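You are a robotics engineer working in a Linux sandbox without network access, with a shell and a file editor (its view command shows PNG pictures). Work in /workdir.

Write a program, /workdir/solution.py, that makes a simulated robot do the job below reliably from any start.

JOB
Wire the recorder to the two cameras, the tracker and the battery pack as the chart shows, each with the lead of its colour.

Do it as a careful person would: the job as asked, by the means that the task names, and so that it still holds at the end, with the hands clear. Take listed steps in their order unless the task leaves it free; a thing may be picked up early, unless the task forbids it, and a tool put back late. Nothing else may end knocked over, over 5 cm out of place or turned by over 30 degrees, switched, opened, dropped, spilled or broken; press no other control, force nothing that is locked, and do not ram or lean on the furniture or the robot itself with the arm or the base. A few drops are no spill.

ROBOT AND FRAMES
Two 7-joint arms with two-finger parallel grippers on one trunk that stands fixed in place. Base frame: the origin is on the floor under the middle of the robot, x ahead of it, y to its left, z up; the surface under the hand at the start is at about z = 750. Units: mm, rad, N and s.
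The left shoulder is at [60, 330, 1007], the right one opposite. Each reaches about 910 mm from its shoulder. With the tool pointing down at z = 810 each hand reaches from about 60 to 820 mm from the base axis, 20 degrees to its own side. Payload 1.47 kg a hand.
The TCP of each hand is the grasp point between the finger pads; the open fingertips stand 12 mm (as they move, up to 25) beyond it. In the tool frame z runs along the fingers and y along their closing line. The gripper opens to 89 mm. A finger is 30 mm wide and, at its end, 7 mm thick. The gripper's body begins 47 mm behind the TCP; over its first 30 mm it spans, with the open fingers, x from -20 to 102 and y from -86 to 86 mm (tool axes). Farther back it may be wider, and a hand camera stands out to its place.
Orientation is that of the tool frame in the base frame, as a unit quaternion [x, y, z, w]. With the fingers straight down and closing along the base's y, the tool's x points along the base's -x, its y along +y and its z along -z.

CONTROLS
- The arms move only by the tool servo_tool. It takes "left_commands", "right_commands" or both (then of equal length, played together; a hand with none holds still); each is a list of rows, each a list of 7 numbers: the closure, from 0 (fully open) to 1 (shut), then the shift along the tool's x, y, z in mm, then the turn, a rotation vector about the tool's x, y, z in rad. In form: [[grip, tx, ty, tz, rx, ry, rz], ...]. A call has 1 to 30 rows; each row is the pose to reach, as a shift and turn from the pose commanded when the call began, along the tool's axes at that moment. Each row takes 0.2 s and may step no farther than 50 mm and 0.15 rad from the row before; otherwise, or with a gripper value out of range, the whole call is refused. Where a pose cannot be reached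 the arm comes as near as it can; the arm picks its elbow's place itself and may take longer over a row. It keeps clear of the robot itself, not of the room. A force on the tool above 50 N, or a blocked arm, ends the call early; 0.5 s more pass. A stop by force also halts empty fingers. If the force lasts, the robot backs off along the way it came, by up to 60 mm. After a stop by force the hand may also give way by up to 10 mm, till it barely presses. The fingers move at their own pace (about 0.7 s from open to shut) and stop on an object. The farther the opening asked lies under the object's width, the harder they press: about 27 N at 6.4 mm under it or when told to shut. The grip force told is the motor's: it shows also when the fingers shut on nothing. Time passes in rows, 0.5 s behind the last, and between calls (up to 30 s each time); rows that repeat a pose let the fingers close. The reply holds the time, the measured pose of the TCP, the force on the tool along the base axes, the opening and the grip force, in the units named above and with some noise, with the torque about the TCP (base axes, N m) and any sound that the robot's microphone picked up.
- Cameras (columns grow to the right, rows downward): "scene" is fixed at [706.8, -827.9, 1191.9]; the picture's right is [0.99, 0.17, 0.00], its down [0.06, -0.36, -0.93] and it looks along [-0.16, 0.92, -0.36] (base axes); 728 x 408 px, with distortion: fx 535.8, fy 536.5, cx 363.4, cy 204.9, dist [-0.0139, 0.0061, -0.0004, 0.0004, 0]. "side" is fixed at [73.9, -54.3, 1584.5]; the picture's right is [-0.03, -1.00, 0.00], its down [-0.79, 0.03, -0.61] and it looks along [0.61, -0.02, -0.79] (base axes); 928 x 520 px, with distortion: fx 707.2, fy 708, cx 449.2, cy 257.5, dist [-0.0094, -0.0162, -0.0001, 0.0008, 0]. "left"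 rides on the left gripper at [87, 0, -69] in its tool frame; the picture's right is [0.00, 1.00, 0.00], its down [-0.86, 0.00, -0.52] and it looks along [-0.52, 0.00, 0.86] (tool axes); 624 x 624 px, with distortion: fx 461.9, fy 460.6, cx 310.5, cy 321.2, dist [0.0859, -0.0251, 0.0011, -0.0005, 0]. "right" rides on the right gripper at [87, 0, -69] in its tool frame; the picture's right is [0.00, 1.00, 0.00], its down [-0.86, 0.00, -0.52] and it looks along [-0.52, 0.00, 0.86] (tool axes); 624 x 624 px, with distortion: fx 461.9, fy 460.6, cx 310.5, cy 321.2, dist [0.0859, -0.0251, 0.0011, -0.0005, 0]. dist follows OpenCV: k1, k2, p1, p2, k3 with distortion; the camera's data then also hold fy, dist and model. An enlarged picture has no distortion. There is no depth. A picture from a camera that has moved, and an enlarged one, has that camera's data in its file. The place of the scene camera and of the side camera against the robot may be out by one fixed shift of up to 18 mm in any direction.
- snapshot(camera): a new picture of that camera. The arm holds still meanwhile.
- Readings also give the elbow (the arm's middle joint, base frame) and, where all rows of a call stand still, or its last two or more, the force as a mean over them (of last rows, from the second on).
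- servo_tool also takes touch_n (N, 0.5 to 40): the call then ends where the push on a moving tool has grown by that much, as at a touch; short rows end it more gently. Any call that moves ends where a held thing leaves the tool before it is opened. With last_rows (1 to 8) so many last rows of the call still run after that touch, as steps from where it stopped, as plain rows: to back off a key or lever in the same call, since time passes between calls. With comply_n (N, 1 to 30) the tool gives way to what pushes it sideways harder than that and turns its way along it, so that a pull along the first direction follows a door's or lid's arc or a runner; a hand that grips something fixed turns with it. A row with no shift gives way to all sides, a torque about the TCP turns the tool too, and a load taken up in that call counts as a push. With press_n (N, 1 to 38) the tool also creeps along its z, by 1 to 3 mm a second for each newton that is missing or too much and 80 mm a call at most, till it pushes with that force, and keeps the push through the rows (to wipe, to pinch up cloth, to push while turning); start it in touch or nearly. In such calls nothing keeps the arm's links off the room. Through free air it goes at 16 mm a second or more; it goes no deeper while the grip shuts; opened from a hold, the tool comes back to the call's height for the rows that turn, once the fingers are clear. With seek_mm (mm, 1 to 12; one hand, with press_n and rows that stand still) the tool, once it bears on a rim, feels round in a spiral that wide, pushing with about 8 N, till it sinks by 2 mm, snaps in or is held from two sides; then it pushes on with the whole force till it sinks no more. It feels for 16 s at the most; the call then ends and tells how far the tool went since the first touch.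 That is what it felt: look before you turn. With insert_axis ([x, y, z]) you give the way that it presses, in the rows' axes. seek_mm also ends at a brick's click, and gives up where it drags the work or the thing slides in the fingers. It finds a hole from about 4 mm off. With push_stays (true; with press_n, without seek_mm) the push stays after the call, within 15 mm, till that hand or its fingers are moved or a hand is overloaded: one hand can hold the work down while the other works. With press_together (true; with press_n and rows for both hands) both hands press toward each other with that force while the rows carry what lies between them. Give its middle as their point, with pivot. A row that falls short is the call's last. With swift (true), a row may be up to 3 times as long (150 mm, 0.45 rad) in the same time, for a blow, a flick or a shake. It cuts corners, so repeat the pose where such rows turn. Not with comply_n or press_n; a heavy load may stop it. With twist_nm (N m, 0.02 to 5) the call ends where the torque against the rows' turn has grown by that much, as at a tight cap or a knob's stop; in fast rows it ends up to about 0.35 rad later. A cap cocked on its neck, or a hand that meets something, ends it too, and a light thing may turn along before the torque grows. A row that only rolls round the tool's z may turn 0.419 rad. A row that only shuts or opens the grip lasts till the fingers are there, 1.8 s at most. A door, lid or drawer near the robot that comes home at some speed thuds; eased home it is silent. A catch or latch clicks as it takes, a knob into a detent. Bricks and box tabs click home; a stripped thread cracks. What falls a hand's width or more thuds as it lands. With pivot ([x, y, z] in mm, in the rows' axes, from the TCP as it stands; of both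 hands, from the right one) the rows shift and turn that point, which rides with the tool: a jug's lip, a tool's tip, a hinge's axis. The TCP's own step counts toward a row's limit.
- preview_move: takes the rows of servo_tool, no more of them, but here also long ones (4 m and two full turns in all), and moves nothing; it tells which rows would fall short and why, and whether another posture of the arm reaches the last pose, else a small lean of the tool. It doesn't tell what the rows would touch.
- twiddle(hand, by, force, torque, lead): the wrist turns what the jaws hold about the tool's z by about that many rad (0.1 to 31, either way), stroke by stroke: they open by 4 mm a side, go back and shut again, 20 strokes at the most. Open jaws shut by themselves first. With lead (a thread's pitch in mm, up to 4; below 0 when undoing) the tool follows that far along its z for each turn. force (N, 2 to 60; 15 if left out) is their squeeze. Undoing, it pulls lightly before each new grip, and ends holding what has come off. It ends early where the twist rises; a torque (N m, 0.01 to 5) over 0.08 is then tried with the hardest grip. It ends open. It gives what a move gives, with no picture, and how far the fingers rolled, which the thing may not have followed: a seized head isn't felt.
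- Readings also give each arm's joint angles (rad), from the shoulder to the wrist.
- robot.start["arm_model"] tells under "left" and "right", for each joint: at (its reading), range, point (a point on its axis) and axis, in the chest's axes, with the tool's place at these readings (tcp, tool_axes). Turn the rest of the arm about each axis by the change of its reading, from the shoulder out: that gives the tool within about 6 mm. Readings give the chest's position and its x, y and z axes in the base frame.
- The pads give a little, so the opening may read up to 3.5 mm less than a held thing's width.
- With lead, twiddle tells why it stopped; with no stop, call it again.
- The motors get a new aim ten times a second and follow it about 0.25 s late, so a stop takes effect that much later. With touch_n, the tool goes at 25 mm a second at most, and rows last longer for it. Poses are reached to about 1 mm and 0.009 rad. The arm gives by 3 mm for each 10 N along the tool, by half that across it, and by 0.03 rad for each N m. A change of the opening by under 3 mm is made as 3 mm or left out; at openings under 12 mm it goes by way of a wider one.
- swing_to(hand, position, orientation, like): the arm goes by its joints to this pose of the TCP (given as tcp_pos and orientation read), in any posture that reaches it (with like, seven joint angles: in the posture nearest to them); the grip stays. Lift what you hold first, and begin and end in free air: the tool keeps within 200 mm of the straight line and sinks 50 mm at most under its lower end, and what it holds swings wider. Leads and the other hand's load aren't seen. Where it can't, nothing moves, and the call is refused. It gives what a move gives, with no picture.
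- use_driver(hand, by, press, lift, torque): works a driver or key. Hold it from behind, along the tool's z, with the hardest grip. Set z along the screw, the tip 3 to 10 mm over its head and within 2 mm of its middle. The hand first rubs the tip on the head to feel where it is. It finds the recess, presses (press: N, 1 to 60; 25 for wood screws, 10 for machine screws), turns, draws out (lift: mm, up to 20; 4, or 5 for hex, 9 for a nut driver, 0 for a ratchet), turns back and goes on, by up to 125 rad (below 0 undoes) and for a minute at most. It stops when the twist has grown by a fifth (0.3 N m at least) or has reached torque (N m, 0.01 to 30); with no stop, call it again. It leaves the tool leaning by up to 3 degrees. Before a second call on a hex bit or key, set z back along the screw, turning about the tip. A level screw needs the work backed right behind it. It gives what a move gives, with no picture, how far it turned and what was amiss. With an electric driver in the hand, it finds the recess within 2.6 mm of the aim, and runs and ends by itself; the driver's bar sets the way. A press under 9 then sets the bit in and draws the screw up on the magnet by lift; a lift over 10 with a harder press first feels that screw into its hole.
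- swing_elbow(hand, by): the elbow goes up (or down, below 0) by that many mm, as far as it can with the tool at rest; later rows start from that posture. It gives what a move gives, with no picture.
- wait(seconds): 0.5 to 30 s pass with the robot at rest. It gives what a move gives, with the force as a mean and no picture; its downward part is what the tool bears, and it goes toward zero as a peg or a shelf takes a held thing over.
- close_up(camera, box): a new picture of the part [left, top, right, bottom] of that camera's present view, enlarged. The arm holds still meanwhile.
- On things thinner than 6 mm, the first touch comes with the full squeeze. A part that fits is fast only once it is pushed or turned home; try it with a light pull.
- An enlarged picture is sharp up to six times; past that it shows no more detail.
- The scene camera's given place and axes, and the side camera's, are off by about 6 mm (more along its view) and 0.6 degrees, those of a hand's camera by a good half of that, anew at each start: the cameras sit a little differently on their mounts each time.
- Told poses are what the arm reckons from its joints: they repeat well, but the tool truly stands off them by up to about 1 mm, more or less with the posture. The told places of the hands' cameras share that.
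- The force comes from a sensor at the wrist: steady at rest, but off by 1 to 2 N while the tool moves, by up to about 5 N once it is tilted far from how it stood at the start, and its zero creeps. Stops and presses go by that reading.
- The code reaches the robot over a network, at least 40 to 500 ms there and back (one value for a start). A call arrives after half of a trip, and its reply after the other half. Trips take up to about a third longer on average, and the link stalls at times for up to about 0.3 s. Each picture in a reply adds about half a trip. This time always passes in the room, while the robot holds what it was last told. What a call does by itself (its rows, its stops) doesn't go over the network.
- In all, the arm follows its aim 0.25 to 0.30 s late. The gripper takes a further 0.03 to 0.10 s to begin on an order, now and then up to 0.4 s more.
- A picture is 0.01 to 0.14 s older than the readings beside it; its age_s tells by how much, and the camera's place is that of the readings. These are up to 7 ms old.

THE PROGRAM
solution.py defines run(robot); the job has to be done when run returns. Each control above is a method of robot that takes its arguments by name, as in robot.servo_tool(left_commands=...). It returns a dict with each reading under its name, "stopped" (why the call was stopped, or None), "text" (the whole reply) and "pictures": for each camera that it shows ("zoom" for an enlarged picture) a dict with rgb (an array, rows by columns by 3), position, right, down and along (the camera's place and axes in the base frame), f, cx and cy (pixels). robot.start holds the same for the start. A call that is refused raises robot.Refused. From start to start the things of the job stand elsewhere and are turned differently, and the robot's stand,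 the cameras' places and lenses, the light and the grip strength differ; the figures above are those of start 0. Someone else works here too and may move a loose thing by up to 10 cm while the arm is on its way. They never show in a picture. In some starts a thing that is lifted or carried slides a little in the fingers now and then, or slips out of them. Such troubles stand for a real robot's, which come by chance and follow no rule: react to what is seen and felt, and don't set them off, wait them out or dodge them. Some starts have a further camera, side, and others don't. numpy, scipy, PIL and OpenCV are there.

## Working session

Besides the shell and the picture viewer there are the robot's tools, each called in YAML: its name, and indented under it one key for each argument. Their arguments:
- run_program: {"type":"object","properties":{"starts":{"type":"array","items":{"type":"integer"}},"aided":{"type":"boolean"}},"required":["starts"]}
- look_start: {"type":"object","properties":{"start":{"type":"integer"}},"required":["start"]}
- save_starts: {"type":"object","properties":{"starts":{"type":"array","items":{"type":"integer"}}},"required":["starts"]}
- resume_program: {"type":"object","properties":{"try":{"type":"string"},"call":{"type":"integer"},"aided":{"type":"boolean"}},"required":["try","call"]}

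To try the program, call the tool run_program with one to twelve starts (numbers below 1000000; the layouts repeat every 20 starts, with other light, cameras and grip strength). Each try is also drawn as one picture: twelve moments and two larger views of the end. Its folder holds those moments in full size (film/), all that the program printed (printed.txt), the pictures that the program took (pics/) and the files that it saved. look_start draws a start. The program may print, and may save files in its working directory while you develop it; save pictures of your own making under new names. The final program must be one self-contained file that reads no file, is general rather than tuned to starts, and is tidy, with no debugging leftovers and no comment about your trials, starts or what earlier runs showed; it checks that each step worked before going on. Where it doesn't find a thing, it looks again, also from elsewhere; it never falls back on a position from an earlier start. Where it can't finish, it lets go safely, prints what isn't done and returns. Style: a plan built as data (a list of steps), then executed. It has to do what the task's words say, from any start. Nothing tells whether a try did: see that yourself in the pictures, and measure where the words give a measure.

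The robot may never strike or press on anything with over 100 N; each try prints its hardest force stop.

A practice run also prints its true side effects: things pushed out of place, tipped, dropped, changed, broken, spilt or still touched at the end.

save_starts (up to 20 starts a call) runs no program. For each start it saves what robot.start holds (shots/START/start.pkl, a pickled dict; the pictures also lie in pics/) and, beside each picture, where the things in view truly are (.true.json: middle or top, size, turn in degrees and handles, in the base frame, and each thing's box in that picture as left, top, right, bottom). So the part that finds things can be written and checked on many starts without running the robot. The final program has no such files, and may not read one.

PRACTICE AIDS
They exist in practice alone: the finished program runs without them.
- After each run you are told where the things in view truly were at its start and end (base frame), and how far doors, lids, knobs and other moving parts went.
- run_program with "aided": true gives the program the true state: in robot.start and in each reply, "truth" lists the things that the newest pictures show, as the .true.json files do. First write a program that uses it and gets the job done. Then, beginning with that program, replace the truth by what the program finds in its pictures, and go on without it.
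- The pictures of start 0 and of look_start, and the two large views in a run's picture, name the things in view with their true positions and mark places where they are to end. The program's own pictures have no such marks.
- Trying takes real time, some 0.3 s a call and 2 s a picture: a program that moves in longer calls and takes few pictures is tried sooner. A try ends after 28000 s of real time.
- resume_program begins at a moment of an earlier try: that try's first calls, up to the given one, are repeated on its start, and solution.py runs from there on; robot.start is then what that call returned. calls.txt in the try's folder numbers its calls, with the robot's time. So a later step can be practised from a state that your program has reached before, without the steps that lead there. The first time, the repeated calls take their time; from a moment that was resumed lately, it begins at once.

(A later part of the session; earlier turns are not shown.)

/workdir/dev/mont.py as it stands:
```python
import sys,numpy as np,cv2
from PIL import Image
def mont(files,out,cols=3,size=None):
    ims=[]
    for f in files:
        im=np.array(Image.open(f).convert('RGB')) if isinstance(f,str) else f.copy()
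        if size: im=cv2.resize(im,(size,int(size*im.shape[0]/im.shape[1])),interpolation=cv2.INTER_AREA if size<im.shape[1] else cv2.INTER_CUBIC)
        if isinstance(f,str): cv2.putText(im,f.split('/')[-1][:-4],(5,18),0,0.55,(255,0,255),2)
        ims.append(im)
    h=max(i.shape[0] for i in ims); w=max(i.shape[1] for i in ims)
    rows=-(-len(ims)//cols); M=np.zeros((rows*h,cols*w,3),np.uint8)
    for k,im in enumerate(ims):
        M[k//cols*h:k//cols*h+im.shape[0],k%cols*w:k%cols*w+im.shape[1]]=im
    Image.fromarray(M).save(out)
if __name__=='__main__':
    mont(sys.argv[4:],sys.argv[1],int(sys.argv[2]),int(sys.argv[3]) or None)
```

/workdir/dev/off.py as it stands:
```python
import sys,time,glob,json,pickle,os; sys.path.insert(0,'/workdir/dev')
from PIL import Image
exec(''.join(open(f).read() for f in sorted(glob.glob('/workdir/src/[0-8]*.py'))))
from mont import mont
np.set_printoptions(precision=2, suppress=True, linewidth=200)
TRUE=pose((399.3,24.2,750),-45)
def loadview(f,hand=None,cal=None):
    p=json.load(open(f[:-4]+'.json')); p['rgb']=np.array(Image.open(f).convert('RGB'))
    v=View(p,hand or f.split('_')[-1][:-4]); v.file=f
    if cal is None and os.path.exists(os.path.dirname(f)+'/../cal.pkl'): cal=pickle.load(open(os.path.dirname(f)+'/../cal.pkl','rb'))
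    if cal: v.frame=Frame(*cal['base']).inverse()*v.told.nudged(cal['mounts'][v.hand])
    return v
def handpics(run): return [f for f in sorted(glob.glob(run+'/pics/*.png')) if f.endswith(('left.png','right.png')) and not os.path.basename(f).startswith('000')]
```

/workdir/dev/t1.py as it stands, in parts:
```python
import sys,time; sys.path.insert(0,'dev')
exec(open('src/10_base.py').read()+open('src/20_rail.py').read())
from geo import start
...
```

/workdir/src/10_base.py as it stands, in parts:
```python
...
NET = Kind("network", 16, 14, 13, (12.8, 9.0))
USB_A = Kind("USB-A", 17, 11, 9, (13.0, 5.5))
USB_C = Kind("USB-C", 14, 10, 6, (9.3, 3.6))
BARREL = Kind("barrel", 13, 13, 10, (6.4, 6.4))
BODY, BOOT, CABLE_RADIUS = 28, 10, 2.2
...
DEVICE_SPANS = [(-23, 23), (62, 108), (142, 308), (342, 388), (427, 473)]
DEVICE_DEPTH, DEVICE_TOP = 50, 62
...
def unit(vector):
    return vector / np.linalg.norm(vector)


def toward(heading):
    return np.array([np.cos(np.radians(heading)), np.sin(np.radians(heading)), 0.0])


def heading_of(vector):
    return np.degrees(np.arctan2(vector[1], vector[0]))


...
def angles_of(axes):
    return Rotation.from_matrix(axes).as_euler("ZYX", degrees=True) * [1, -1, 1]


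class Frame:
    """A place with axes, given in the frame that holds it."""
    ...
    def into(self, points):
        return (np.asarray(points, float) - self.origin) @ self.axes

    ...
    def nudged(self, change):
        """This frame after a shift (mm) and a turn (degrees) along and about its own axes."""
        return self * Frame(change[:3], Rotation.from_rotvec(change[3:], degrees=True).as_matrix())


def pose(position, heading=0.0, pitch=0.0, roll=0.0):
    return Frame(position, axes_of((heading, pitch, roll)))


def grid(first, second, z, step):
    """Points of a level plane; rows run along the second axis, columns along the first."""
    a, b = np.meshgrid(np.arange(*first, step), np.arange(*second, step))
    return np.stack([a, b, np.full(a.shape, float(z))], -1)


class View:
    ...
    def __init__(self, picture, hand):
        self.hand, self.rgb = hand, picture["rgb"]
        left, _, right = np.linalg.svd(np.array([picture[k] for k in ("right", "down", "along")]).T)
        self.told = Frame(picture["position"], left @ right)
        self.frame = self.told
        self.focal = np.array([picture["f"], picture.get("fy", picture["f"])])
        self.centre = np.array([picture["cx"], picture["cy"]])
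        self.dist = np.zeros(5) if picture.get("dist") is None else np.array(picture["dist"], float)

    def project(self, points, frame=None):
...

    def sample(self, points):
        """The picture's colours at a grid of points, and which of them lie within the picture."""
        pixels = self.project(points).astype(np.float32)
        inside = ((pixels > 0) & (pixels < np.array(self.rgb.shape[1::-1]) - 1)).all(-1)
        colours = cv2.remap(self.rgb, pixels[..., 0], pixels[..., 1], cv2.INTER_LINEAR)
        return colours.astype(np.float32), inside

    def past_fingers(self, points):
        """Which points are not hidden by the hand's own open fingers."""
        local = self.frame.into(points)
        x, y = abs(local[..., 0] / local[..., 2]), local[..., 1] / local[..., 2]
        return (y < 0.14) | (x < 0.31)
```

```bash
cd /workdir; cut -c1-330 runs/009_start8/log.txt
```

```text
5s 1 move  | L [92.8 -69.4 167.9] [93.0 13.2 0.9] F[-1.0 13.4 -3.6] w87.8 q[1.3 0.4 -0.4 1.7 -0.1 1.1 -1.3] | R [291.1 -39.1 173.0] [27.0 13.8 1.0] F[0.8 -13.6 3.1] w88.9 q[0.9 0.1 -0.6 2.1 -0.0 0.7 -2.5]
6s 2  {'seconds': 0.5} | L [92.9 -69.6 167.8] [93.0 13.2 0.9] F[-1.0 13.4 -3.5] w87.8 q[1.3 0.4 -0.4 1.7 -0.1 1.1 -1.3] | R [291.0 -39.2 173.0] [27.1 13.8 1.1] F[1.0 -13.3 3.2] w88.9 q[0.9 0.1 -0.6 2.1 -0.0 0.7 -2.5]
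3 look {'camera': 'left'}
     T y [363.4 241.5 7.0] 5 t89; y [-21.3 262.7 7.0] 170 t90; r [82.7 122.0 5.0] 172 t90; r [459.5 71.8 5.0] 352 t90; b [490.0 194.1 5.0] 350 t90; b [115.9 264.1 5.0] 170 t90; g [-2.9 176.4 6.0] 177 t90; g [378.2 158.7 6.0] 357 t90
0 False left [0, 85, 165, 205]
4 look {'camera': 'right'}
     T y [363.4 241.5 7.0] 5 t89; y [-21.3 262.7 7.0] 170 t90; r [82.7 122.0 5.0] 172 t90; r [459.5 71.8 5.0] 352 t90; b [490.0 194.1 5.0] 350 t90; b [115.9 264.1 5.0] 170 t90; g [-2.9 176.4 6.0] 177 t90; g [378.2 158.7 6.0] 357 t90
0 False right [245, 285]
12s 5 move  | L [62.6 -52.8 151.7] [66.3 11.5 0.1] F[0.0 0.0 -0.2] w88.9 q[1.2 0.2 -0.3 2.0 -0.2 0.9 -1.8] | R [391.9 -32.2 157.3] [-130.0 12.4 1.5] F[0.1 0.0 0.0] w88.9 q[0.6 0.9 -0.9 1.2 0.6 1.6 -0.3]
15s 6 move  | L [39.4 -27.1 132.8] [54.9 9.1 -0.1] F[-0.5 -0.5 -0.1] w88.9 q[1.2 0.1 -0.3 2.2 -0.1 0.8 -2.0] | R [454.4 -32.0 147.9] [140.3 11.0 -0.0] F[-0.7 0.1 0.4] w88.9 q[0.6 0.9 -1.0 1.3 0.9 1.5 1.0]
16s 7  {'seconds': 0.5} | L [39.5 -27.3 132.8] [54.9 9.2 -0.1] F[-0.3 -0.0 0.1] w88.9 q[1.2 0.1 -0.3 2.2 -0.1 0.8 -2.0] | R [454.6 -32.0 148.2] [140.4 11.0 -0.1] F[-0.2 0.1 0.3] w88.9 q[0.6 0.9 -1.0 1.3 0.9 1.5 1.0]
8 look {'camera': 'left'}
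     T y [363.4 241.5 7.0] 5 t89; y [-21.3 262.7 7.0] 170 t90; r [82.7 122.0 5.0] 172 t90; r [459.5 71.8 5.0] 352 t90; b [490.0 194.1 5.0] 350 t90; b [115.9 264.1 5.0] 170 t90; g [-2.9 176.4 6.0] 177 t90; g [378.2 158.7 6.0] 357 t90
1 True left [0, 85, 165]
9 look {'camera': 'right'}
     T y [363.4 241.5 7.0] 5 t89; y [-21.3 262.7 7.0] 170 t90; r [82.7 122.0 5.0] 172 t90; r [459.5 71.8 5.0] 352 t90; b [490.0 194.1 5.0] 350 t90; b [115.9 264.1 5.0] 170 t90; g [-2.9 176.4 6.0] 177 t90; g [378.2 158.7 6.0] 357 t90
1 True right [365, 450]
19s 10 move  | L [121.1 -75.1 119.7] [90.3 31.0 0.2] F[-0.4 0.6 -0.5] w88.9 q[1.4 0.6 -0.4 1.6 -0.3 1.1 -1.2] | R [392.9 -68.2 123.7] [99.9 26.9 0.4] F[-0.7 0.1 0.4] w88.9 q[0.9 0.7 -1.2 2.0 1.3 1.1 1.3]
20s 11  {'seconds': 0.5} | L [121.3 -75.6 119.5] [90.3 31.0 0.2] F[-0.1 0.3 -0.6] w88.9 q[1.4 0.6 -0.4 1.6 -0.3 1.1 -1.2] | R [392.9 -67.9 123.7] [100.0 26.7 0.3] F[-0.6 0.2 0.2] w88.9 q[0.9 0.7 -1.2 1.9 1.3 1.1 1.3]
12 look {'camera': 'left'}
     T y [363.4 241.5 7.0] 5 t89; y [-21.3 262.7 7.0] 170 t90; r [82.7 122.0 5.0] 172 t90; r [459.5 71.8 5.0] 352 t90; b [490.0 194.1 5.0] 350 t90; b [115.9 264.1 5.0] 170 t90; g [-2.9 176.4 6.0] 177 t90; g [378.2 158.7 6.0] 357 t90
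2 True left [0, 85, 165, 205]
13 look {'camera': 'right'}
     T y [363.4 241.5 7.0] 5 t89; y [-21.3 262.7 7.0] 170 t90; r [82.7 122.0 5.0] 172 t90; r [459.5 71.8 5.0] 352 t90; b [490.0 194.1 5.0] 350 t90; b [115.9 264.1 5.0] 170 t90; g [-2.9 176.4 6.0] 177 t90; g [378.2 158.7 6.0] 357 t90
2 True right [285, 365, 450]
24s 14 move  | L [88.5 -29.1 130.3] [135.2 14.1 -0.2] F[-0.1 0.1 -0.3] w88.9 q[1.2 0.5 -0.5 1.6 0.1 1.2 -0.8] | R [340.8 -25.8 135.9] [110.2 7.2 -0.7] F[0.1 -0.3 0.1] w88.9 q[1.1 0.8 -1.3 1.8 1.0 1.2 1.6]
25s 15  {'seconds': 0.5} | L [88.5 -29.1 130.3] [135.0 14.1 -0.2] F[-0.1 -0.0 -0.3] w88.9 q[1.2 0.5 -0.5 1.6 0.1 1.2 -0.8] | R [340.2 -26.2 135.9] [110.1 7.2 -0.5] F[-0.2 0.1 0.1] w88.9 q[1.1 0.8 -1.3 1.8 1.0 1.2 1.6]
16 look {'camera': 'left'}
     T y [363.4 241.5 7.0] 5 t89; y [-21.3 262.7 7.0] 170 t90; r [82.7 122.0 5.0] 172 t90; r [459.5 71.8 5.0] 352 t90; b [490.0 194.1 5.0] 350 t90; b [115.9 264.1 5.0] 170 t90; g [-2.9 176.4 6.0] 177 t90; g [378.2 158.7 6.0] 357 t90
3 True left [0, 85, 165]
17 look {'camera': 'right'}
     T y [363.4 241.5 7.0] 5 t89; y [-21.3 262.7 7.0] 170 t90; r [82.7 122.0 5.0] 172 t90; r [459.5 71.8 5.0] 352 t90; b [490.0 194.1 5.0] 350 t90; b [115.9 264.1 5.0] 170 t90; g [-2.9 176.4 6.0] 177 t90; g [378.2 158.7 6.0] 357 t90
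3 True right [245, 285, 365]
27s 18 move  | L [94.8 -18.5 150.5] [130.6 15.6 0.1] F[-0.1 0.1 0.0] w88.9 q[1.2 0.5 -0.5 1.6 0.0 1.3 -0.9] | R [354.5 -25.5 150.0] [124.2 6.1 -0.2] F[-0.2 0.5 0.1] w88.9 q[1.0 0.8 -1.2 1.7 0.9 1.3 1.4] || left hand out of reach, approached as far as the arm can: row 2 (row 2: the arm would meet the other arm; short by 12.0 mm a
19 look {'camera': 'left'}
     T y [363.4 241.5 7.0] 5 t89; y [-21.3 262.7 7.0] 170 t90; r [82.7 122.0 5.0] 172 t90; r [459.5 71.8 5.0] 352 t90; b [490.0 194.1 5.0] 350 t90; b [115.9 264.1 5.0] 170 t90; g [-2.9 176.4 6.0] 177 t90; g [378.2 158.7 6.0] 357 t90
32s 20 move  | L [98.6 64.0 222.5] [-112.7 -23.8 0.5] F[-0.3 -0.0 0.0] w88.9 q[1.6 0.3 -0.9 1.9 -0.2 0.9 1.2] | R [375.9 63.8 222.0] [-114.7 -25.0 -0.3] F[-0.5 0.4 0.2] w88.9 q[0.9 0.5 -0.9 1.7 0.7 0.8 -0.6]
34s 21 move  | L [100.3 80.6 235.4] [-90.4 -30.8 -0.5] F[-0.1 -0.1 -0.5] w88.9 q[1.6 0.5 -1.0 1.7 -0.1 1.1 1.5] | R [380.2 81.5 236.3] [-89.5 -31.0 0.2] F[-0.6 0.1 0.1] w88.9 q[0.6 0.5 -0.7 1.6 0.9 0.9 -1.1]
22 look {'camera': 'right'}
     T y [363.4 241.5 7.0] 5 t89; y [-21.3 262.7 7.0] 170 t90; r [82.7 122.0 5.0] 172 t90; r [459.5 71.8 5.0] 352 t90; b [490.0 194.1 5.0] 350 t90; b [115.9 264.1 5.0] 170 t90; g [-2.9 176.4 6.0] 177 t90; g [378.2 158.7 6.0] 357 t90
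23 look {'camera': 'left'}
     T y [363.4 241.5 7.0] 5 t89; y [-21.3 262.7 7.0] 170 t90; r [82.7 122.0 5.0] 172 t90; r [459.5 71.8 5.0] 352 t90; b [490.0 194.1 5.0] 350 t90; b [115.9 264.1 5.0] 170 t90; g [-2.9 176.4 6.0] 177 t90; g [378.2 158.7 6.0] 357 t90
36s 24 move  | R [449.1 -20.2 230.9] [-90.0 0.3 0.0] F[-0.3 0.1 0.3] w88.9 q[0.5 0.8 -0.8 1.1 0.5 1.5 -1.0]
40s 25 move  | L [-20.2 229.7 124.8] [169.9 0.1 -0.1] F[-0.4 -0.0 0.0] w88.9 q[1.0 0.3 -0.8 2.0 0.3 0.9 -0.9]
41s 26  {'seconds': 0.5} | L [-20.4 230.0 125.1] [170.1 -0.0 -0.2] F[-0.2 0.1 0.2] w88.9 q[1.0 0.3 -0.8 2.0 0.3 0.9 -0.9] | R [449.3 -20.5 230.6] [-90.1 0.4 -0.0] F[0.0 -0.1 0.2] w88.9 q[0.5 0.8 -0.8 1.1 0.5 1.5 -1.0]
27 look {'camera': 'left'}
     T y [363.4 241.5 7.0] 5 t89; y [-21.3 262.7 7.0] 170 t90; r [82.7 122.0 5.0] 172 t90; r [459.5 71.8 5.0] 352 t90; b [490.0 194.1 5.0] 350 t90; b [115.9 264.1 5.0] 170 t90; g [-2.9 176.4 6.0] 177 t90; g [378.2 158.7 6.0] 357 t90
43s 28 move  | L [82.4 123.1 125.5] [172.1 0.1 -0.1] F[-0.2 0.2 0.4] w88.9 q[1.1 0.5 -0.7 1.8 0.4 1.0 -0.6]
44s 29  {'seconds': 0.5} | L [82.7 121.7 125.3] [172.1 -0.0 0.0] F[-0.1 0.1 0.0] w88.9 q[1.1 0.5 -0.7 1.8 0.4 1.0 -0.6] | R [449.2 -20.4 230.6] [-90.1 0.4 -0.0] F[0.0 0.0 0.0] w88.9 q[0.5 0.8 -0.8 1.1 0.5 1.5 -1.0]
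30 look {'camera': 'left'}
     T y [363.4 241.5 7.0] 5 t89; y [-21.3 262.7 7.0] 170 t90; r [82.7 122.0 5.0] 172 t90; r [459.5 71.8 5.0] 352 t90; b [490.0 194.1 5.0] 350 t90; b [115.9 264.1 5.0] 170 t90; g [-2.9 176.4 6.0] 177 t90; g [378.2 158.7 6.0] 357 t90
46s 31 move  | L [116.7 230.5 126.0] [170.0 0.0 0.2] F[0.0 0.0 0.5] w88.9 q[0.8 0.7 -0.6 1.4 0.4 1.1 -0.8]
47s 32  {'seconds': 0.5} | L [115.3 230.5 125.5] [170.1 -0.1 0.1] F[-0.1 0.1 0.0] w88.9 q[0.8 0.7 -0.6 1.4 0.4 1.1 -0.8] | R [449.2 -20.5 230.6] [-90.1 0.4 -0.0] F[0.1 -0.1 0.1] w88.9 q[0.5 0.8 -0.8 1.1 0.5 1.5 -1.0]
33 look {'camera': 'left'}
     T y [363.4 241.5 7.0] 5 t89; y [-21.3 262.7 7.0] 170 t90; r [82.7 122.0 5.0] 172 t90; r [459.5 71.8 5.0] 352 t90; b [490.0 194.1 5.0] 350 t90; b [115.9 264.1 5.0] 170 t90; g [-2.9 176.4 6.0] 177 t90; g [378.2 158.7 6.0] 357 t90
```

```bash
cd /workdir; ls runs/009_start8/film | head -20; grep -h "||" runs/009_start*/log.txt | sed 's/.*||//' | cut -c1-400; grep -h "^[0-9]*s 1 move" runs/009*/log.txt | cut -c1-250
```

```text
00_0s.png
01_5s.png
02_5s.png
03_12s.png
04_19s.png
05_25s.png
06_25s.png
07_32s.png
08_40s.png
09_46s.png
10_46s.png
11_48s.png
 left hand out of reach, approached as far as the arm can: row 1 (row 1: the arm would meet the other arm; short by 12.0 mm and 0.052 rad)
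 left hand out of reach, approached as far as the arm can: row 2 (row 2: the arm would meet the other arm; short by 12.0 mm and 0.052 rad)
5s 1 move  | L [97.7 -69.2 169.0] [93.0 13.3 0.7] F[-0.4 14.1 -3.8] w87.6 q[1.0 0.4 -0.0 1.7 -0.2 1.1 -1.3] | R [295.6 -39.0 173.9] [26.8 13.7 1.0] F[0.1 -12.7 4.6] w88.8 q[1.0 0.2 -0.7 2.1 -0.0 0.7 -2.6]
6s 1 move  | L [104.4 -83.2 173.0] [90.1 14.2 -0.3] F[0.4 -0.2 -0.5] w88.8 q[0.9 0.4 0.1 1.7 -0.3 1.1 -1.2] | R [299.9 -35.6 173.0] [24.9 14.1 0.4] F[-1.0 -0.3 0.5] w88.8 q[2.3 -0.3 -2.0 2.0 -0.6 0.9 -2.1]
5s 1 move  | L [100.8 -79.4 172.5] [90.0 13.9 -0.2] F[-0.4 0.5 -0.2] w88.9 q[1.3 0.4 -0.4 1.7 -0.1 1.1 -1.4] | R [295.9 -31.5 172.8] [25.0 13.8 -0.1] F[0.2 0.2 0.2] w88.9 q[2.3 -0.4 -2.0 2.0 -0.7 0.9 -2.1]
5s 1 move  | L [92.8 -69.4 167.9] [93.0 13.2 0.9] F[-1.0 13.4 -3.6] w87.8 q[1.3 0.4 -0.4 1.7 -0.1 1.1 -1.3] | R [291.1 -39.1 173.0] [27.0 13.8 1.0] F[0.8 -13.6 3.1] w88.9 q[0.9 0.1 -0.6 2.1 -0.0 0.7 -2.5]
```

View /workdir/runs/009_start8/film.png

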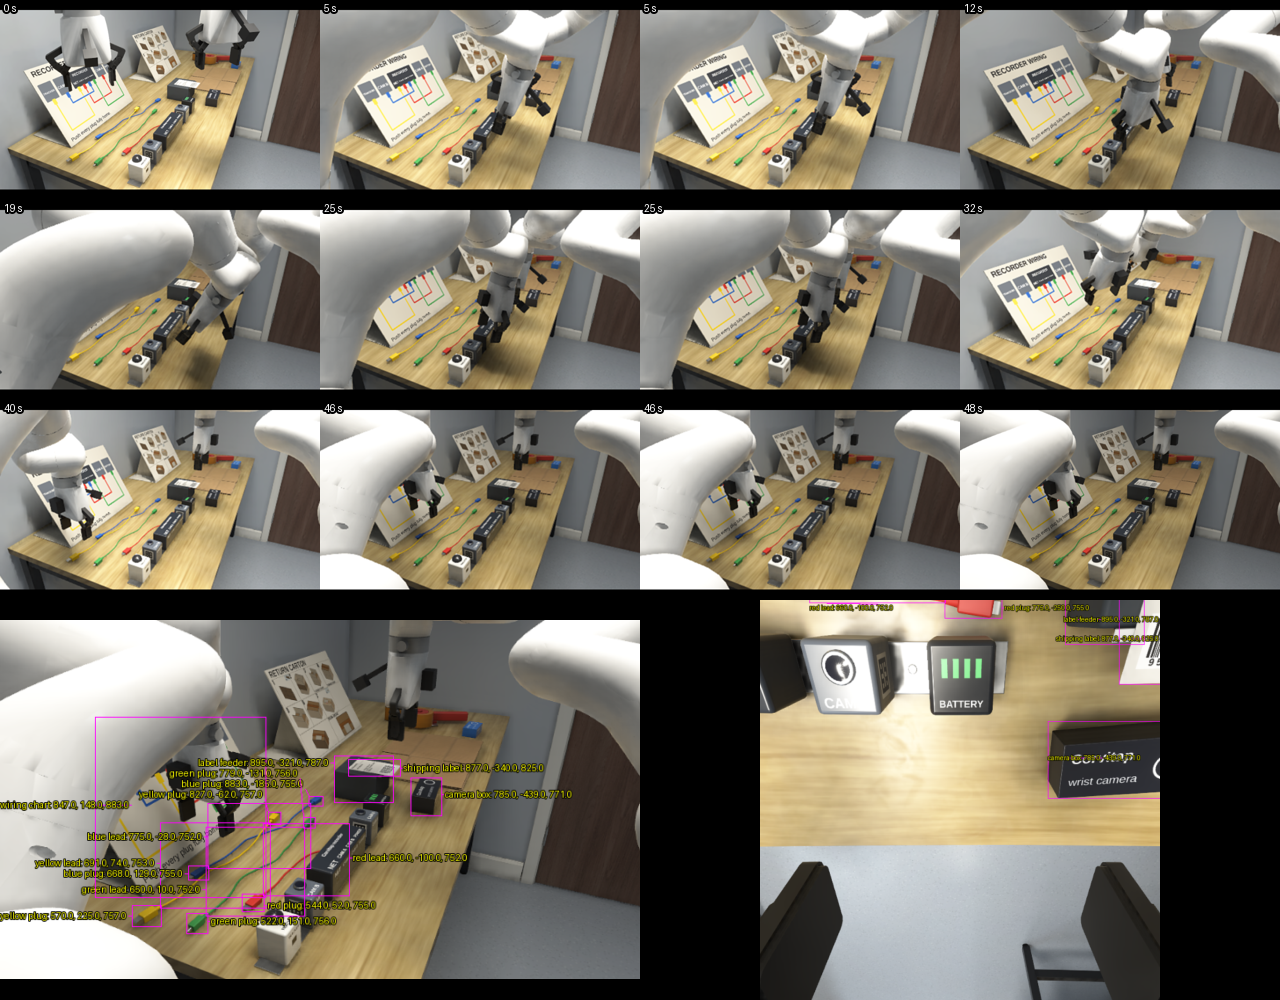

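```bash
cd /workdir; cat > dev/t3.py <<'EOF'
from off import *
ims=[]
for run in ['runs/009_start3','runs/009_start4','runs/009_start7','runs/008_start12']:
    fs=handpics(run)
    for f in ([fs[10],fs[11]] if '009' in run else fs[-2:]):
        v=loadview(f); c=cv2.GaussianBlur(v.rgb.astype(np.float32),(0,0),.7)+8
        b=np.log(c[...,2]/c[...,1]); a=np.log(c[...,0]/c[...,1])
        ims+= [v.rgb, cv2.applyColorMap(np.clip((-b+.2)*160,0,255).astype(np.uint8),cv2.COLORMAP_TURBO)[...,::-1],cv2.applyColorMap(np.clip((-b-2*a+.5)*130,0,255).astype(np.uint8),cv2.COLORMAP_TURBO)[...,::-1]]
mont(ims,'v/a.png',6,330)
EOF
python3 dev/t3.py
```

```text
(no output)
```

View /workdir/v/a.png

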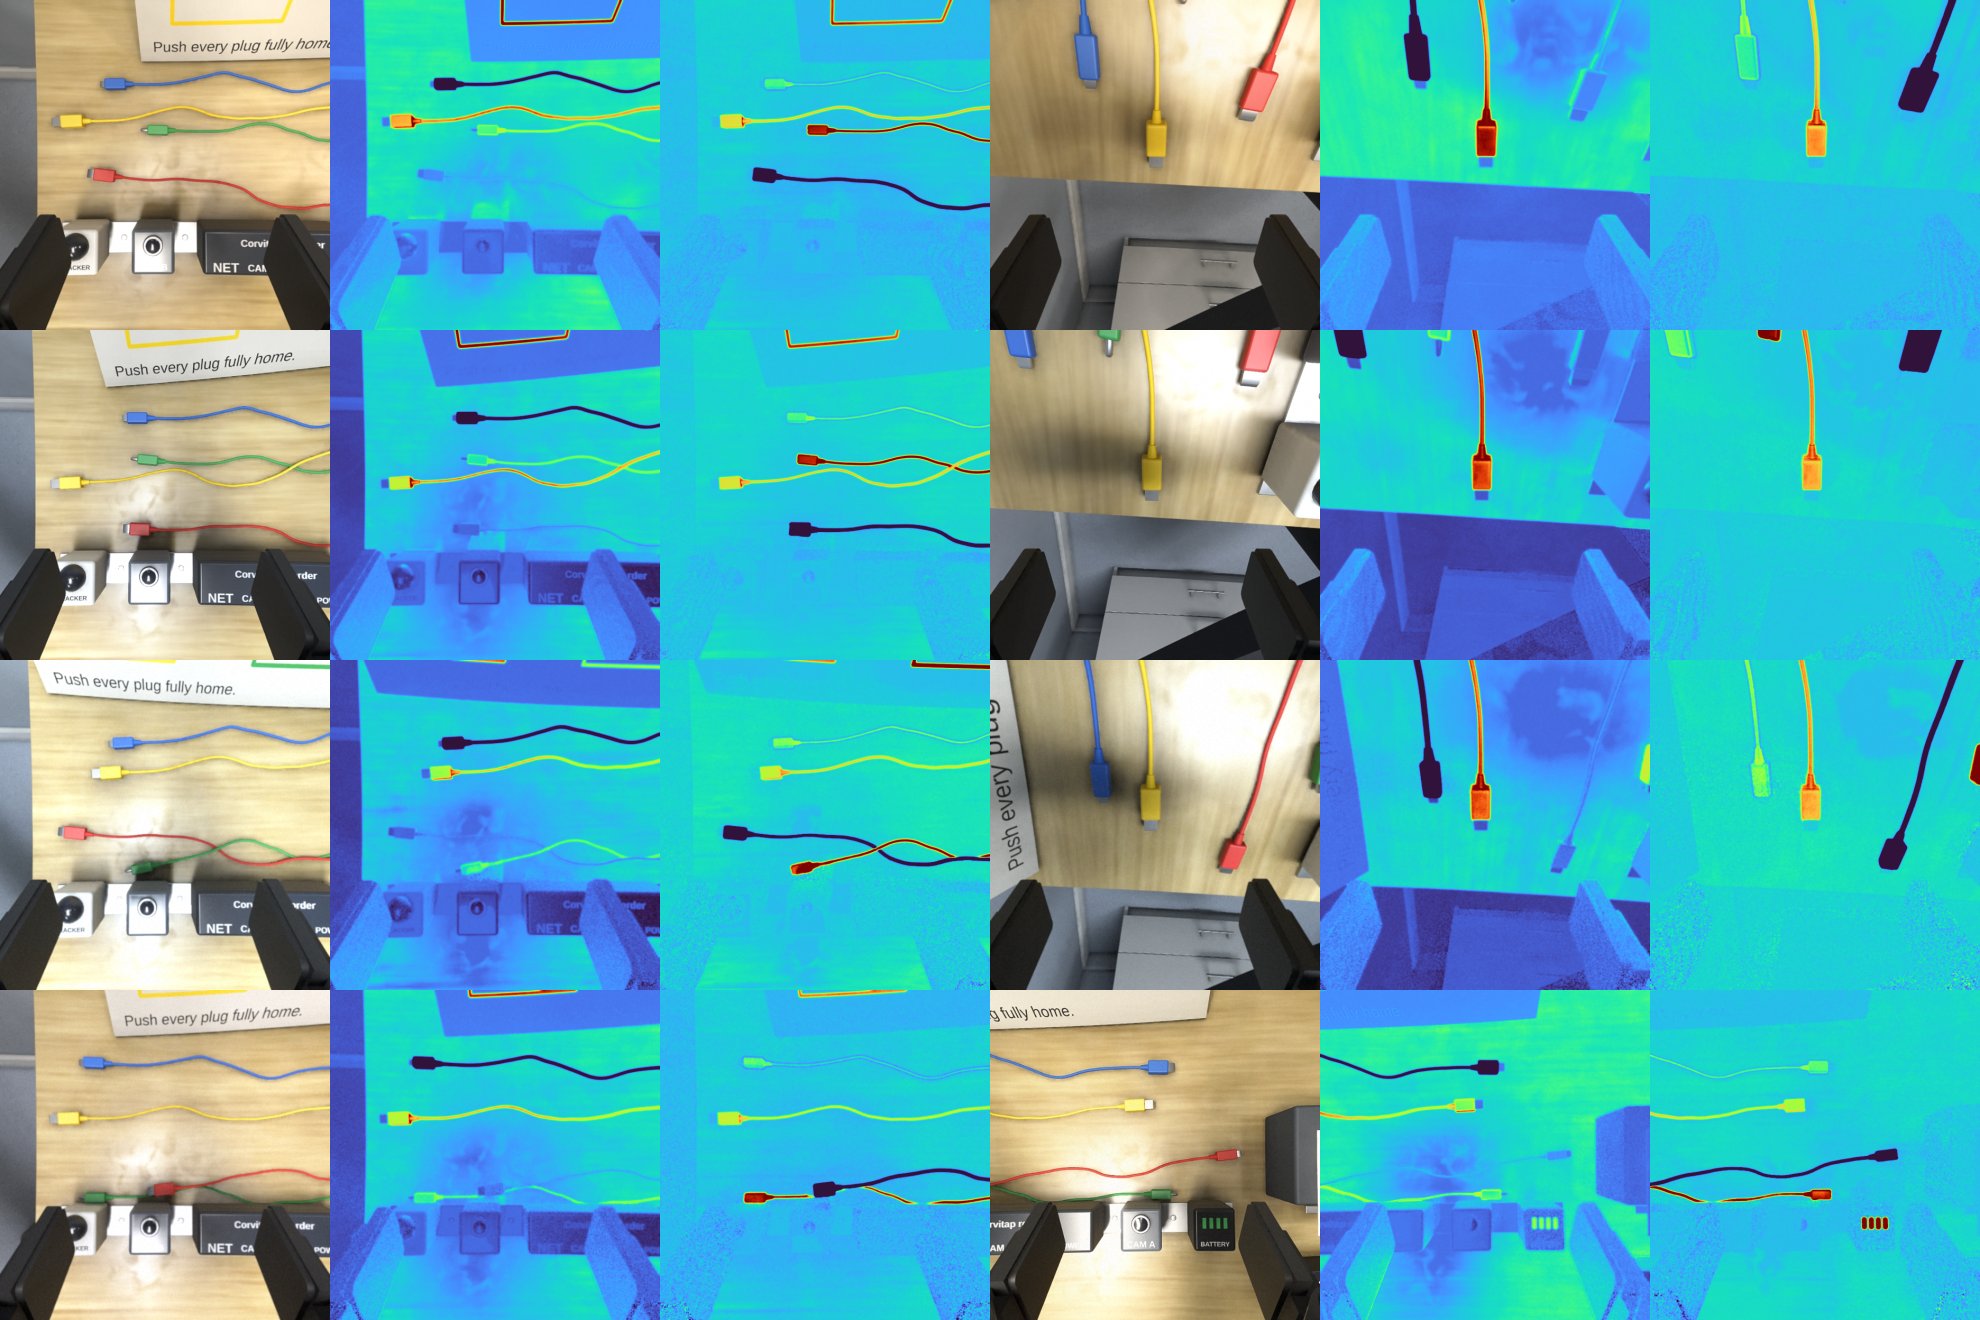

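```bash
cd /workdir/src && cat > 30_leads.py <<'EOF'
# ---------------------------------------------------------------- the chart, the leads and their plugs

COLOURS = ("red", "green", "blue", "yellow")
CHART_LEAN = 27


def ramp(value, middle, width):
    return np.clip((value - middle) / width + 0.5, 0, 1)


def hues(rgb):
    """Redness and blueness against green, as log ratios, so that shade does not matter."""
    logs = np.log(cv2.GaussianBlur(rgb.astype(np.float32), (0, 0), 0.7) + 10)
    return logs[..., 0] - logs[..., 1], logs[..., 2] - logs[..., 1]


def colour_maps(view):
    """For each pixel, how far (0 to 1) it has each lead's colour. Wood, grey and glare share one tint."""
    if view.colours is None:
        red, blue = hues(view.rgb)
        tint = -blue - 2 * red
        tint -= np.clip(np.median(tint), -0.15, 0.15)
        lit = ramp(cv2.GaussianBlur(view.rgb, (0, 0), 1.0).max(-1), 38, 16)
        view.colours = np.stack([
            ramp(-tint, 0.45, 0.4),
            ramp(tint, 0.48, 0.4) * ramp(-red, 0.14, 0.1) * ramp(-blue, -0.05, 0.1),
            ramp(blue - red, 0.55, 0.4) * ramp(blue, 0.15, 0.1),
            ramp(tint, 0.28, 0.25) * ramp(red, -0.08, 0.08) * ramp(-blue, 0.3, 0.2)], -1) * lit[..., None]
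    return view.colours


def behind_devices(view, points):
    """Which points the devices hide from the camera."""
    camera, hidden = view.frame.origin, False
    for z in np.linspace(10, DEVICE_TOP + 2, 7):
        part = (z - points[..., 2]) / (camera[2] - points[..., 2])
        u, v = (points[..., k] + part * (camera[k] - points[..., k]) for k in (0, 1))
        hidden = hidden | ((part > 0) & (v > 1) & (v < DEVICE_DEPTH - 1)
                           & np.any([(u > a) & (u < b) for a, b in DEVICE_SPANS], axis=0))
    return hidden


def find_chart(view):
    """The chart's frame: its origin on the foot line, x along that line and z out of its face."""
    blue = hues(view.rgb)[1]
    strip = grid((-150, 150), (-130, 130), 0, 1.0)
    best = (0, None)
    for yaw in np.arange(-24, 24.1, 1.0):
        across = pose((190, 300, 0), yaw)
        values, inside = view.sample(across.out(strip), blue)
        profile = np.median(values, axis=1)
        rise = np.convolve(profile, np.r_[np.ones(4), 0, -np.ones(4)] / 4, "same") * inside.all(1)
        rise[:12] = rise[-12:] = 0
        row = rise.argmax()
        if rise[row] > best[0]:
            best = rise[row], pose(across.out(strip[row, 150]), yaw, 0, 90 - CHART_LEAN)
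    return best[1] if best[0] > 0.1 else None


def read_chart(view, chart):
    """The colour of each socket's plug symbol, from left to right, or None if that is not plain."""
    maps, inside = view.sample(chart.out(grid((-290, 290), (60, 290), 0, 1.0)), colour_maps(view))
    symbols = []
    for k, colour in enumerate(COLOURS):
        thick = ndimage.binary_opening((maps[..., k] > 0.5) & inside, np.ones((10, 8)))
        labels, count = ndimage.label(thick)
        if count != 2:
            return None
        symbols += [(col, colour) for _, col in ndimage.center_of_mass(thick, labels, [1, 2])]
    return [colour for _, colour in sorted(symbols)]


class TableMap:
    """The lead colours on the table top, at one pixel a millimetre, put together from some views."""

    def __init__(self, views, chart, area=((-120, 570), (-230, 340))):
        self.views, self.points = views, grid(*area, 5, 1.0)
        self.corner = self.points[0, 0, :2]
        self.maps = np.zeros(self.points.shape[:2] + (len(COLOURS),), np.float32)
        self.source = np.full(self.points.shape[:2], -1)
        nearest = np.full(self.source.shape, np.inf)
        for k, view in enumerate(views):
            maps, inside = view.sample(self.points, colour_maps(view))
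            distance = np.linalg.norm(self.points - view.frame.origin, axis=-1)
            better = inside & view.past_fingers(self.points) & ~behind_devices(view, self.points) \
                & (chart.into(self.points)[..., 2] > 0) & (distance < nearest)
            self.maps[better], self.source[better], nearest[better] = maps[better], k, distance[better]

    def cell(self, points):
        cells = np.round(np.asarray(points)[..., :2] - self.corner).astype(int)
        rows, cols = self.source.shape
        return np.clip(cells[..., 1], 0, rows - 1), np.clip(cells[..., 0], 0, cols - 1)

    def of(self, colour):
        return self.maps[..., COLOURS.index(colour)]

    def besides(self, colour):
        return np.delete(self.maps, COLOURS.index(colour), -1).max(-1)

    def plugs(self, colour, kinds):
        """The plugs of that colour that lie on the table, best first."""
        own = self.of(colour)
        thick = cv2.GaussianBlur(own, (0, 0), 5)
        window = grid((-36, 37), (-36, 37), 0, 1.0)
        found = []
        for _ in range(4):
            row, col = np.unravel_index(thick.argmax(), thick.shape)
            if thick[row, col] < 0.5:
                break
            cv2.circle(thick, (int(col), int(row)), 22, 0, -1)
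            patch = cv2.getRectSubPix(own, (89, 89), (float(col), float(row)))
            trials = []
            for heading in range(0, 360, 8):
                x, y, _ = np.moveaxis(pose((0, 0, 0), heading).into(window), -1, 0)
                shape = (abs(x) < 14) & (abs(y) < 7) | (x < 0) & (x > -32) & (abs(y) < 3)
                around = (abs(x) < 32) & (abs(y) < 13) & ~shape
                score = cv2.matchTemplate(patch, (shape - 0.6 * around).astype(np.float32), cv2.TM_CCORR)
                _, best, _, at = cv2.minMaxLoc(score)
                trials.append((best, heading, at))
            _, heading, at = max(trials)
            middle = self.points[row, col] + [at[0] - 8, at[1] - 8, 0]
            guess = pose(middle + BODY / 2 * toward(heading), heading)
            plug = lying_plug(self.views[self.source[row, col]], colour, kinds, guess)
            if plug.misfit < 0.3 and all(np.linalg.norm(plug.middle - other.middle) > 10 for other in found):
                found.append(plug)
        return sorted(found, key=lambda plug: plug.misfit)

    def trace(self, colour, first, second):
        """The cable's course between two points, and how many mm of it other leads cover."""
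        own, others = cv2.GaussianBlur(self.of(colour), (0, 0), 1.2), self.besides(colour)
        gap = np.where(cv2.dilate(others, np.ones((3, 3))) > 0.4, 0.25, np.where(self.source < 0, 0.12, 0.02))
        cost = (1 / np.maximum(own ** 2, gap)).ravel()
        index = np.arange(cost.size).reshape(own.shape)
        pairs = [(index[:, :-1], index[:, 1:], 1), (index[:-1], index[1:], 1),
                 (index[:-1, :-1], index[1:, 1:], 1.414), (index[:-1, 1:], index[1:, :-1], 1.414)]
        a, b = (np.concatenate([pair[k].ravel() for pair in pairs]) for k in (0, 1))
        lengths = np.concatenate([np.full(pair[0].size, pair[2]) for pair in pairs])
        graph = sparse.csr_matrix((lengths * (cost[a] + cost[b]), (a, b)), shape=(cost.size,) * 2)
        before = dijkstra(graph, False, index[self.cell(second)], return_predecessors=True)[1]
        chain = [index[self.cell(first)]]
        while before[chain[-1]] >= 0:
            chain.append(before[chain[-1]])
        covered = (self.of(colour).ravel()[chain] < 0.3) & (others.ravel()[chain] > 0.4)
        return ndimage.gaussian_filter1d(self.points.reshape(-1, 3)[chain], 4, axis=0, mode="nearest"), covered.sum()


class Plug:
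    """A plug; its frame sits in the middle of the body's front face, with x along the nose."""

    def __init__(self, colour, kind, frame, misfit, on_side=False):
        self.colour, self.kind, self.frame, self.misfit, self.on_side = colour, kind, frame, misfit, on_side
        self.middle, self.tail = frame.out([[-BODY / 2, 0, 0], [-BODY - BOOT, 0, 0]])
        self.heading = heading_of(frame.axes[:, 0])
        self.across = kind.height if on_side else kind.width


def plug_parts(width, height, rounding=2.0):
    """Point clouds whose hulls are the body, the boot and the first bit of cable."""
    ball = np.array([unit(np.array(p, float)) for p in itertools.product((-1, 0, 1), repeat=3) if any(p)])
    corners = np.array(list(itertools.product((-1, 1), repeat=3))) * (np.array([BODY, width, height]) / 2 - rounding)
    body = (corners[:, None] + rounding * ball).reshape(-1, 3) - [BODY / 2, 0, 0]
    turn = np.linspace(0, 2 * np.pi, 12, endpoint=False)

    def ring(x, radius):
        return np.stack([np.full(12, x), radius * np.cos(turn), radius * np.sin(turn)], -1)

    return [body, np.r_[ring(-BODY, 3.6), ring(-BODY - BOOT, 2.6)],
            np.r_[ring(-BODY - BOOT, CABLE_RADIUS), ring(-BODY - BOOT - 8, CABLE_RADIUS)]]


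def outside(view, cloud, pixels):
    """How far, in pixels, each pixel lies outside the outline of a convex part."""
    projected = view.project(cloud)
    corners = projected[cv2.convexHull(projected.astype(np.float32), returnPoints=False).ravel()]
    edges = np.roll(corners, -1, 0) - corners
    normals = np.stack([edges[:, 1], -edges[:, 0]], -1) / (np.linalg.norm(edges, axis=1)[:, None] + 1e-9)
    return (pixels @ normals.T - (corners * normals).sum(1)).max(1)


def fit_outline(view, colour, size, nose, guess, free, spread):
    """Nudge a plug's frame along the free axes until its outline fits the patch of its colour."""
    maps, parts = colour_maps(view), plug_parts(*size)
    own, others = maps[..., COLOURS.index(colour)], np.delete(maps, COLOURS.index(colour), -1).max(-1)
    tip = np.array(list(itertools.product((0, nose), (-0.42 * size[0], 0.42 * size[0]),
                                          (-0.33 * size[1], 0.33 * size[1]))))
    scale = view.focal[0] / np.linalg.norm(guess.origin - view.frame.origin)
    change = np.zeros(6)

    def placed(values):
        change[free] = values
        return guess.nudged(change)

    def outline(frame, pixels):
        return np.min([outside(view, frame.out(part), pixels) for part in parts], axis=0)

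    values, misfit = np.zeros(len(free)), 1.0
    for blur in (1.5 * scale, max(0.8, 0.2 * scale)):
        frame = placed(values)
        shown = view.project(frame.out(np.r_[parts[0], parts[1]]))
        low = np.maximum(shown.min(0) - 4 * blur - scale, 0)
        high = np.minimum(shown.max(0) + 4 * blur + scale, np.array(own.shape[::-1]) - 1)
        if (high - low).min() < 4:
            return frame, 1.0
        stride = max(1, int(blur * 0.8))
        pixels = grid((int(low[0]), high[0]), (int(low[1]), high[1]), 0, stride)[..., :2].reshape(-1, 2)
        pixels = pixels[abs(outline(frame, pixels)) < 3 * blur + scale]
        cells = tuple(pixels.astype(int).T[::-1])
        weight = 1 - cv2.GaussianBlur(others, (0, 0), blur)[cells]
        if frame.into(view.frame.origin)[0] > 0:
            weight = weight * ramp(outside(view, frame.out(tip), pixels), blur, 2 * blur)
        seen = cv2.GaussianBlur(own, (0, 0), blur * 0.7)[cells]
        if weight.sum() < 20:
            return frame, 1.0
        weight *= 40 / np.sqrt(len(pixels))

        def errors(values):
            inside = 0.5 - 0.5 * np.tanh(outline(placed(values), pixels) / blur)
            return np.r_[weight * (inside - seen), values / spread]

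        fit = least_squares(lambda shifted: errors(shifted - 10), values + 10, diff_step=1e-3, xtol=1e-3, max_nfev=20)
        values = fit.x - 10
        misfit = np.sqrt((fit.fun[:-len(free)] ** 2).sum() / (weight ** 2).sum())
    return placed(values), misfit


def lying_plug(view, colour, kinds, guess):
    """The plug, flat or on its side, that best fits the picture near the guess."""
    plugs = []
    for kind, on_side in itertools.product(set(kinds), (False, True)):
        size = (kind.height, kind.width) if on_side else (kind.width, kind.height)
        if on_side and kind is BARREL:
            continue
        camera = view.frame.origin
        origin = camera + (guess.origin - camera) * (size[1] / 2 - camera[2]) / (guess.origin[2] - camera[2])
        frame, misfit = fit_outline(view, colour, size, kind.nose, Frame(origin, guess.axes), [0, 1, 5], [10, 10, 30])
        plugs.append(Plug(colour, kind, frame, misfit, on_side))
    return min(plugs, key=lambda plug: plug.misfit * (1.3 if plug.on_side else 1))


EOF
python3 - <<'EOF'
s=open('10_base.py').read()
s=s.replace('''        self.frame = self.told
''','''        self.frame, self.colours = self.told, None
''')
s=s.replace('''    def sample(self, points):
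        """The picture's colours at a grid of points, and which of them lie within the picture."""''','''    def sample(self, points, image=None):
        """The picture, or a map of it, at a grid of points, and which of them lie within it."""''')
s=s.replace("colours = cv2.remap(self.rgb, pixels","colours = cv2.remap(self.rgb if image is None else image, pixels")
open('10_base.py','w').write(s)
EOF
cd ..; cat > dev/t4.py <<'EOF'
from off import *
import re
KINDS=dict(red=[USB_A,USB_C],blue=[USB_A,USB_C],green=[BARREL],yellow=[NET])
COL=dict(red=(255,0,0),green=(0,200,0),blue=(60,60,255),yellow=(255,255,0))
def truths(run):
    L=[l for l in open(run+'/log.txt') if l.startswith('     T')] if os.path.exists(run+'/log.txt') else []
    out=[]
    for l in L[-6:]:
        for m in re.finditer(r'(\w) \[(\S+) (\S+) (\S+)\] (\d+)',l): out.append((m[1],np.array([float(m[k]) for k in (2,3,4)]),float(m[5])))
    return out
ims=[]
for run in sys.argv[1:]:
    fs=handpics(run); t0=time.time()
    cv=loadview(fs[8]); chart=find_chart(cv)
    print(run,chart and (chart.origin,angles_of(chart.axes)),chart and read_chart(cv,chart),round(time.time()-t0,1))
    tm=TableMap([loadview(f) for f in fs[9:11]],chart)
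    im=np.zeros(tm.source.shape+(3,),np.float32)+(tm.source>=0)[...,None]*50
    for c in COLOURS: im+=tm.of(c)[...,None]*np.array(COL[c])*.8
    im=np.clip(im,0,255).astype(np.uint8); T=truths(run)
    for c in COLOURS:
        t0=time.time(); P=tm.plugs(c,KINDS[c]); s=''
        for p in P:
            cen=p.frame.out([(p.kind.nose-38)/2,0,0])
            e=min([(np.linalg.norm(t[1]-cen),tuple((cen-t[1]).round(1)),round((p.heading-t[2]+180)%360-180,1)) for t in T if t[0]==c[0]] or [(0,(),0)])
            s+=f' | {p.kind.name} {p.on_side} {cen.round()} mf{p.misfit:.2f} err {np.array(e[1])} {e[2]}'
            cv2.line(im,tm.cell(p.frame.out([8,0,0]))[::-1],tm.cell(p.tail)[::-1],(255,255,255))
        if len(P)>=2:
            path,cov=tm.trace(c,P[0].tail,P[1].tail); im[tm.cell(path)]=255; s+=f' len {np.linalg.norm(np.diff(path,axis=0),axis=1).sum():.0f} cov {cov}'
        print('  ',c,s,round(time.time()-t0,1))
    ims.append(im[::-1][:360].copy())
mont(ims,'v/a.png',2)
EOF
python3 dev/t4.py runs/009_start3 runs/009_start4 runs/009_start7 runs/009_start8 runs/008_start12 runs/008_start8
```

```text
runs/009_start3 None None 0.7Traceback (most recent call last):
  File "/workdir/dev/t4.py", line 16, in <module>
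    tm=TableMap([loadview(f) for f in fs[9:11]],chart)
  File "<string>", line 353, in __init__
AttributeError: 'NoneType' object has no attribute 'into'
```

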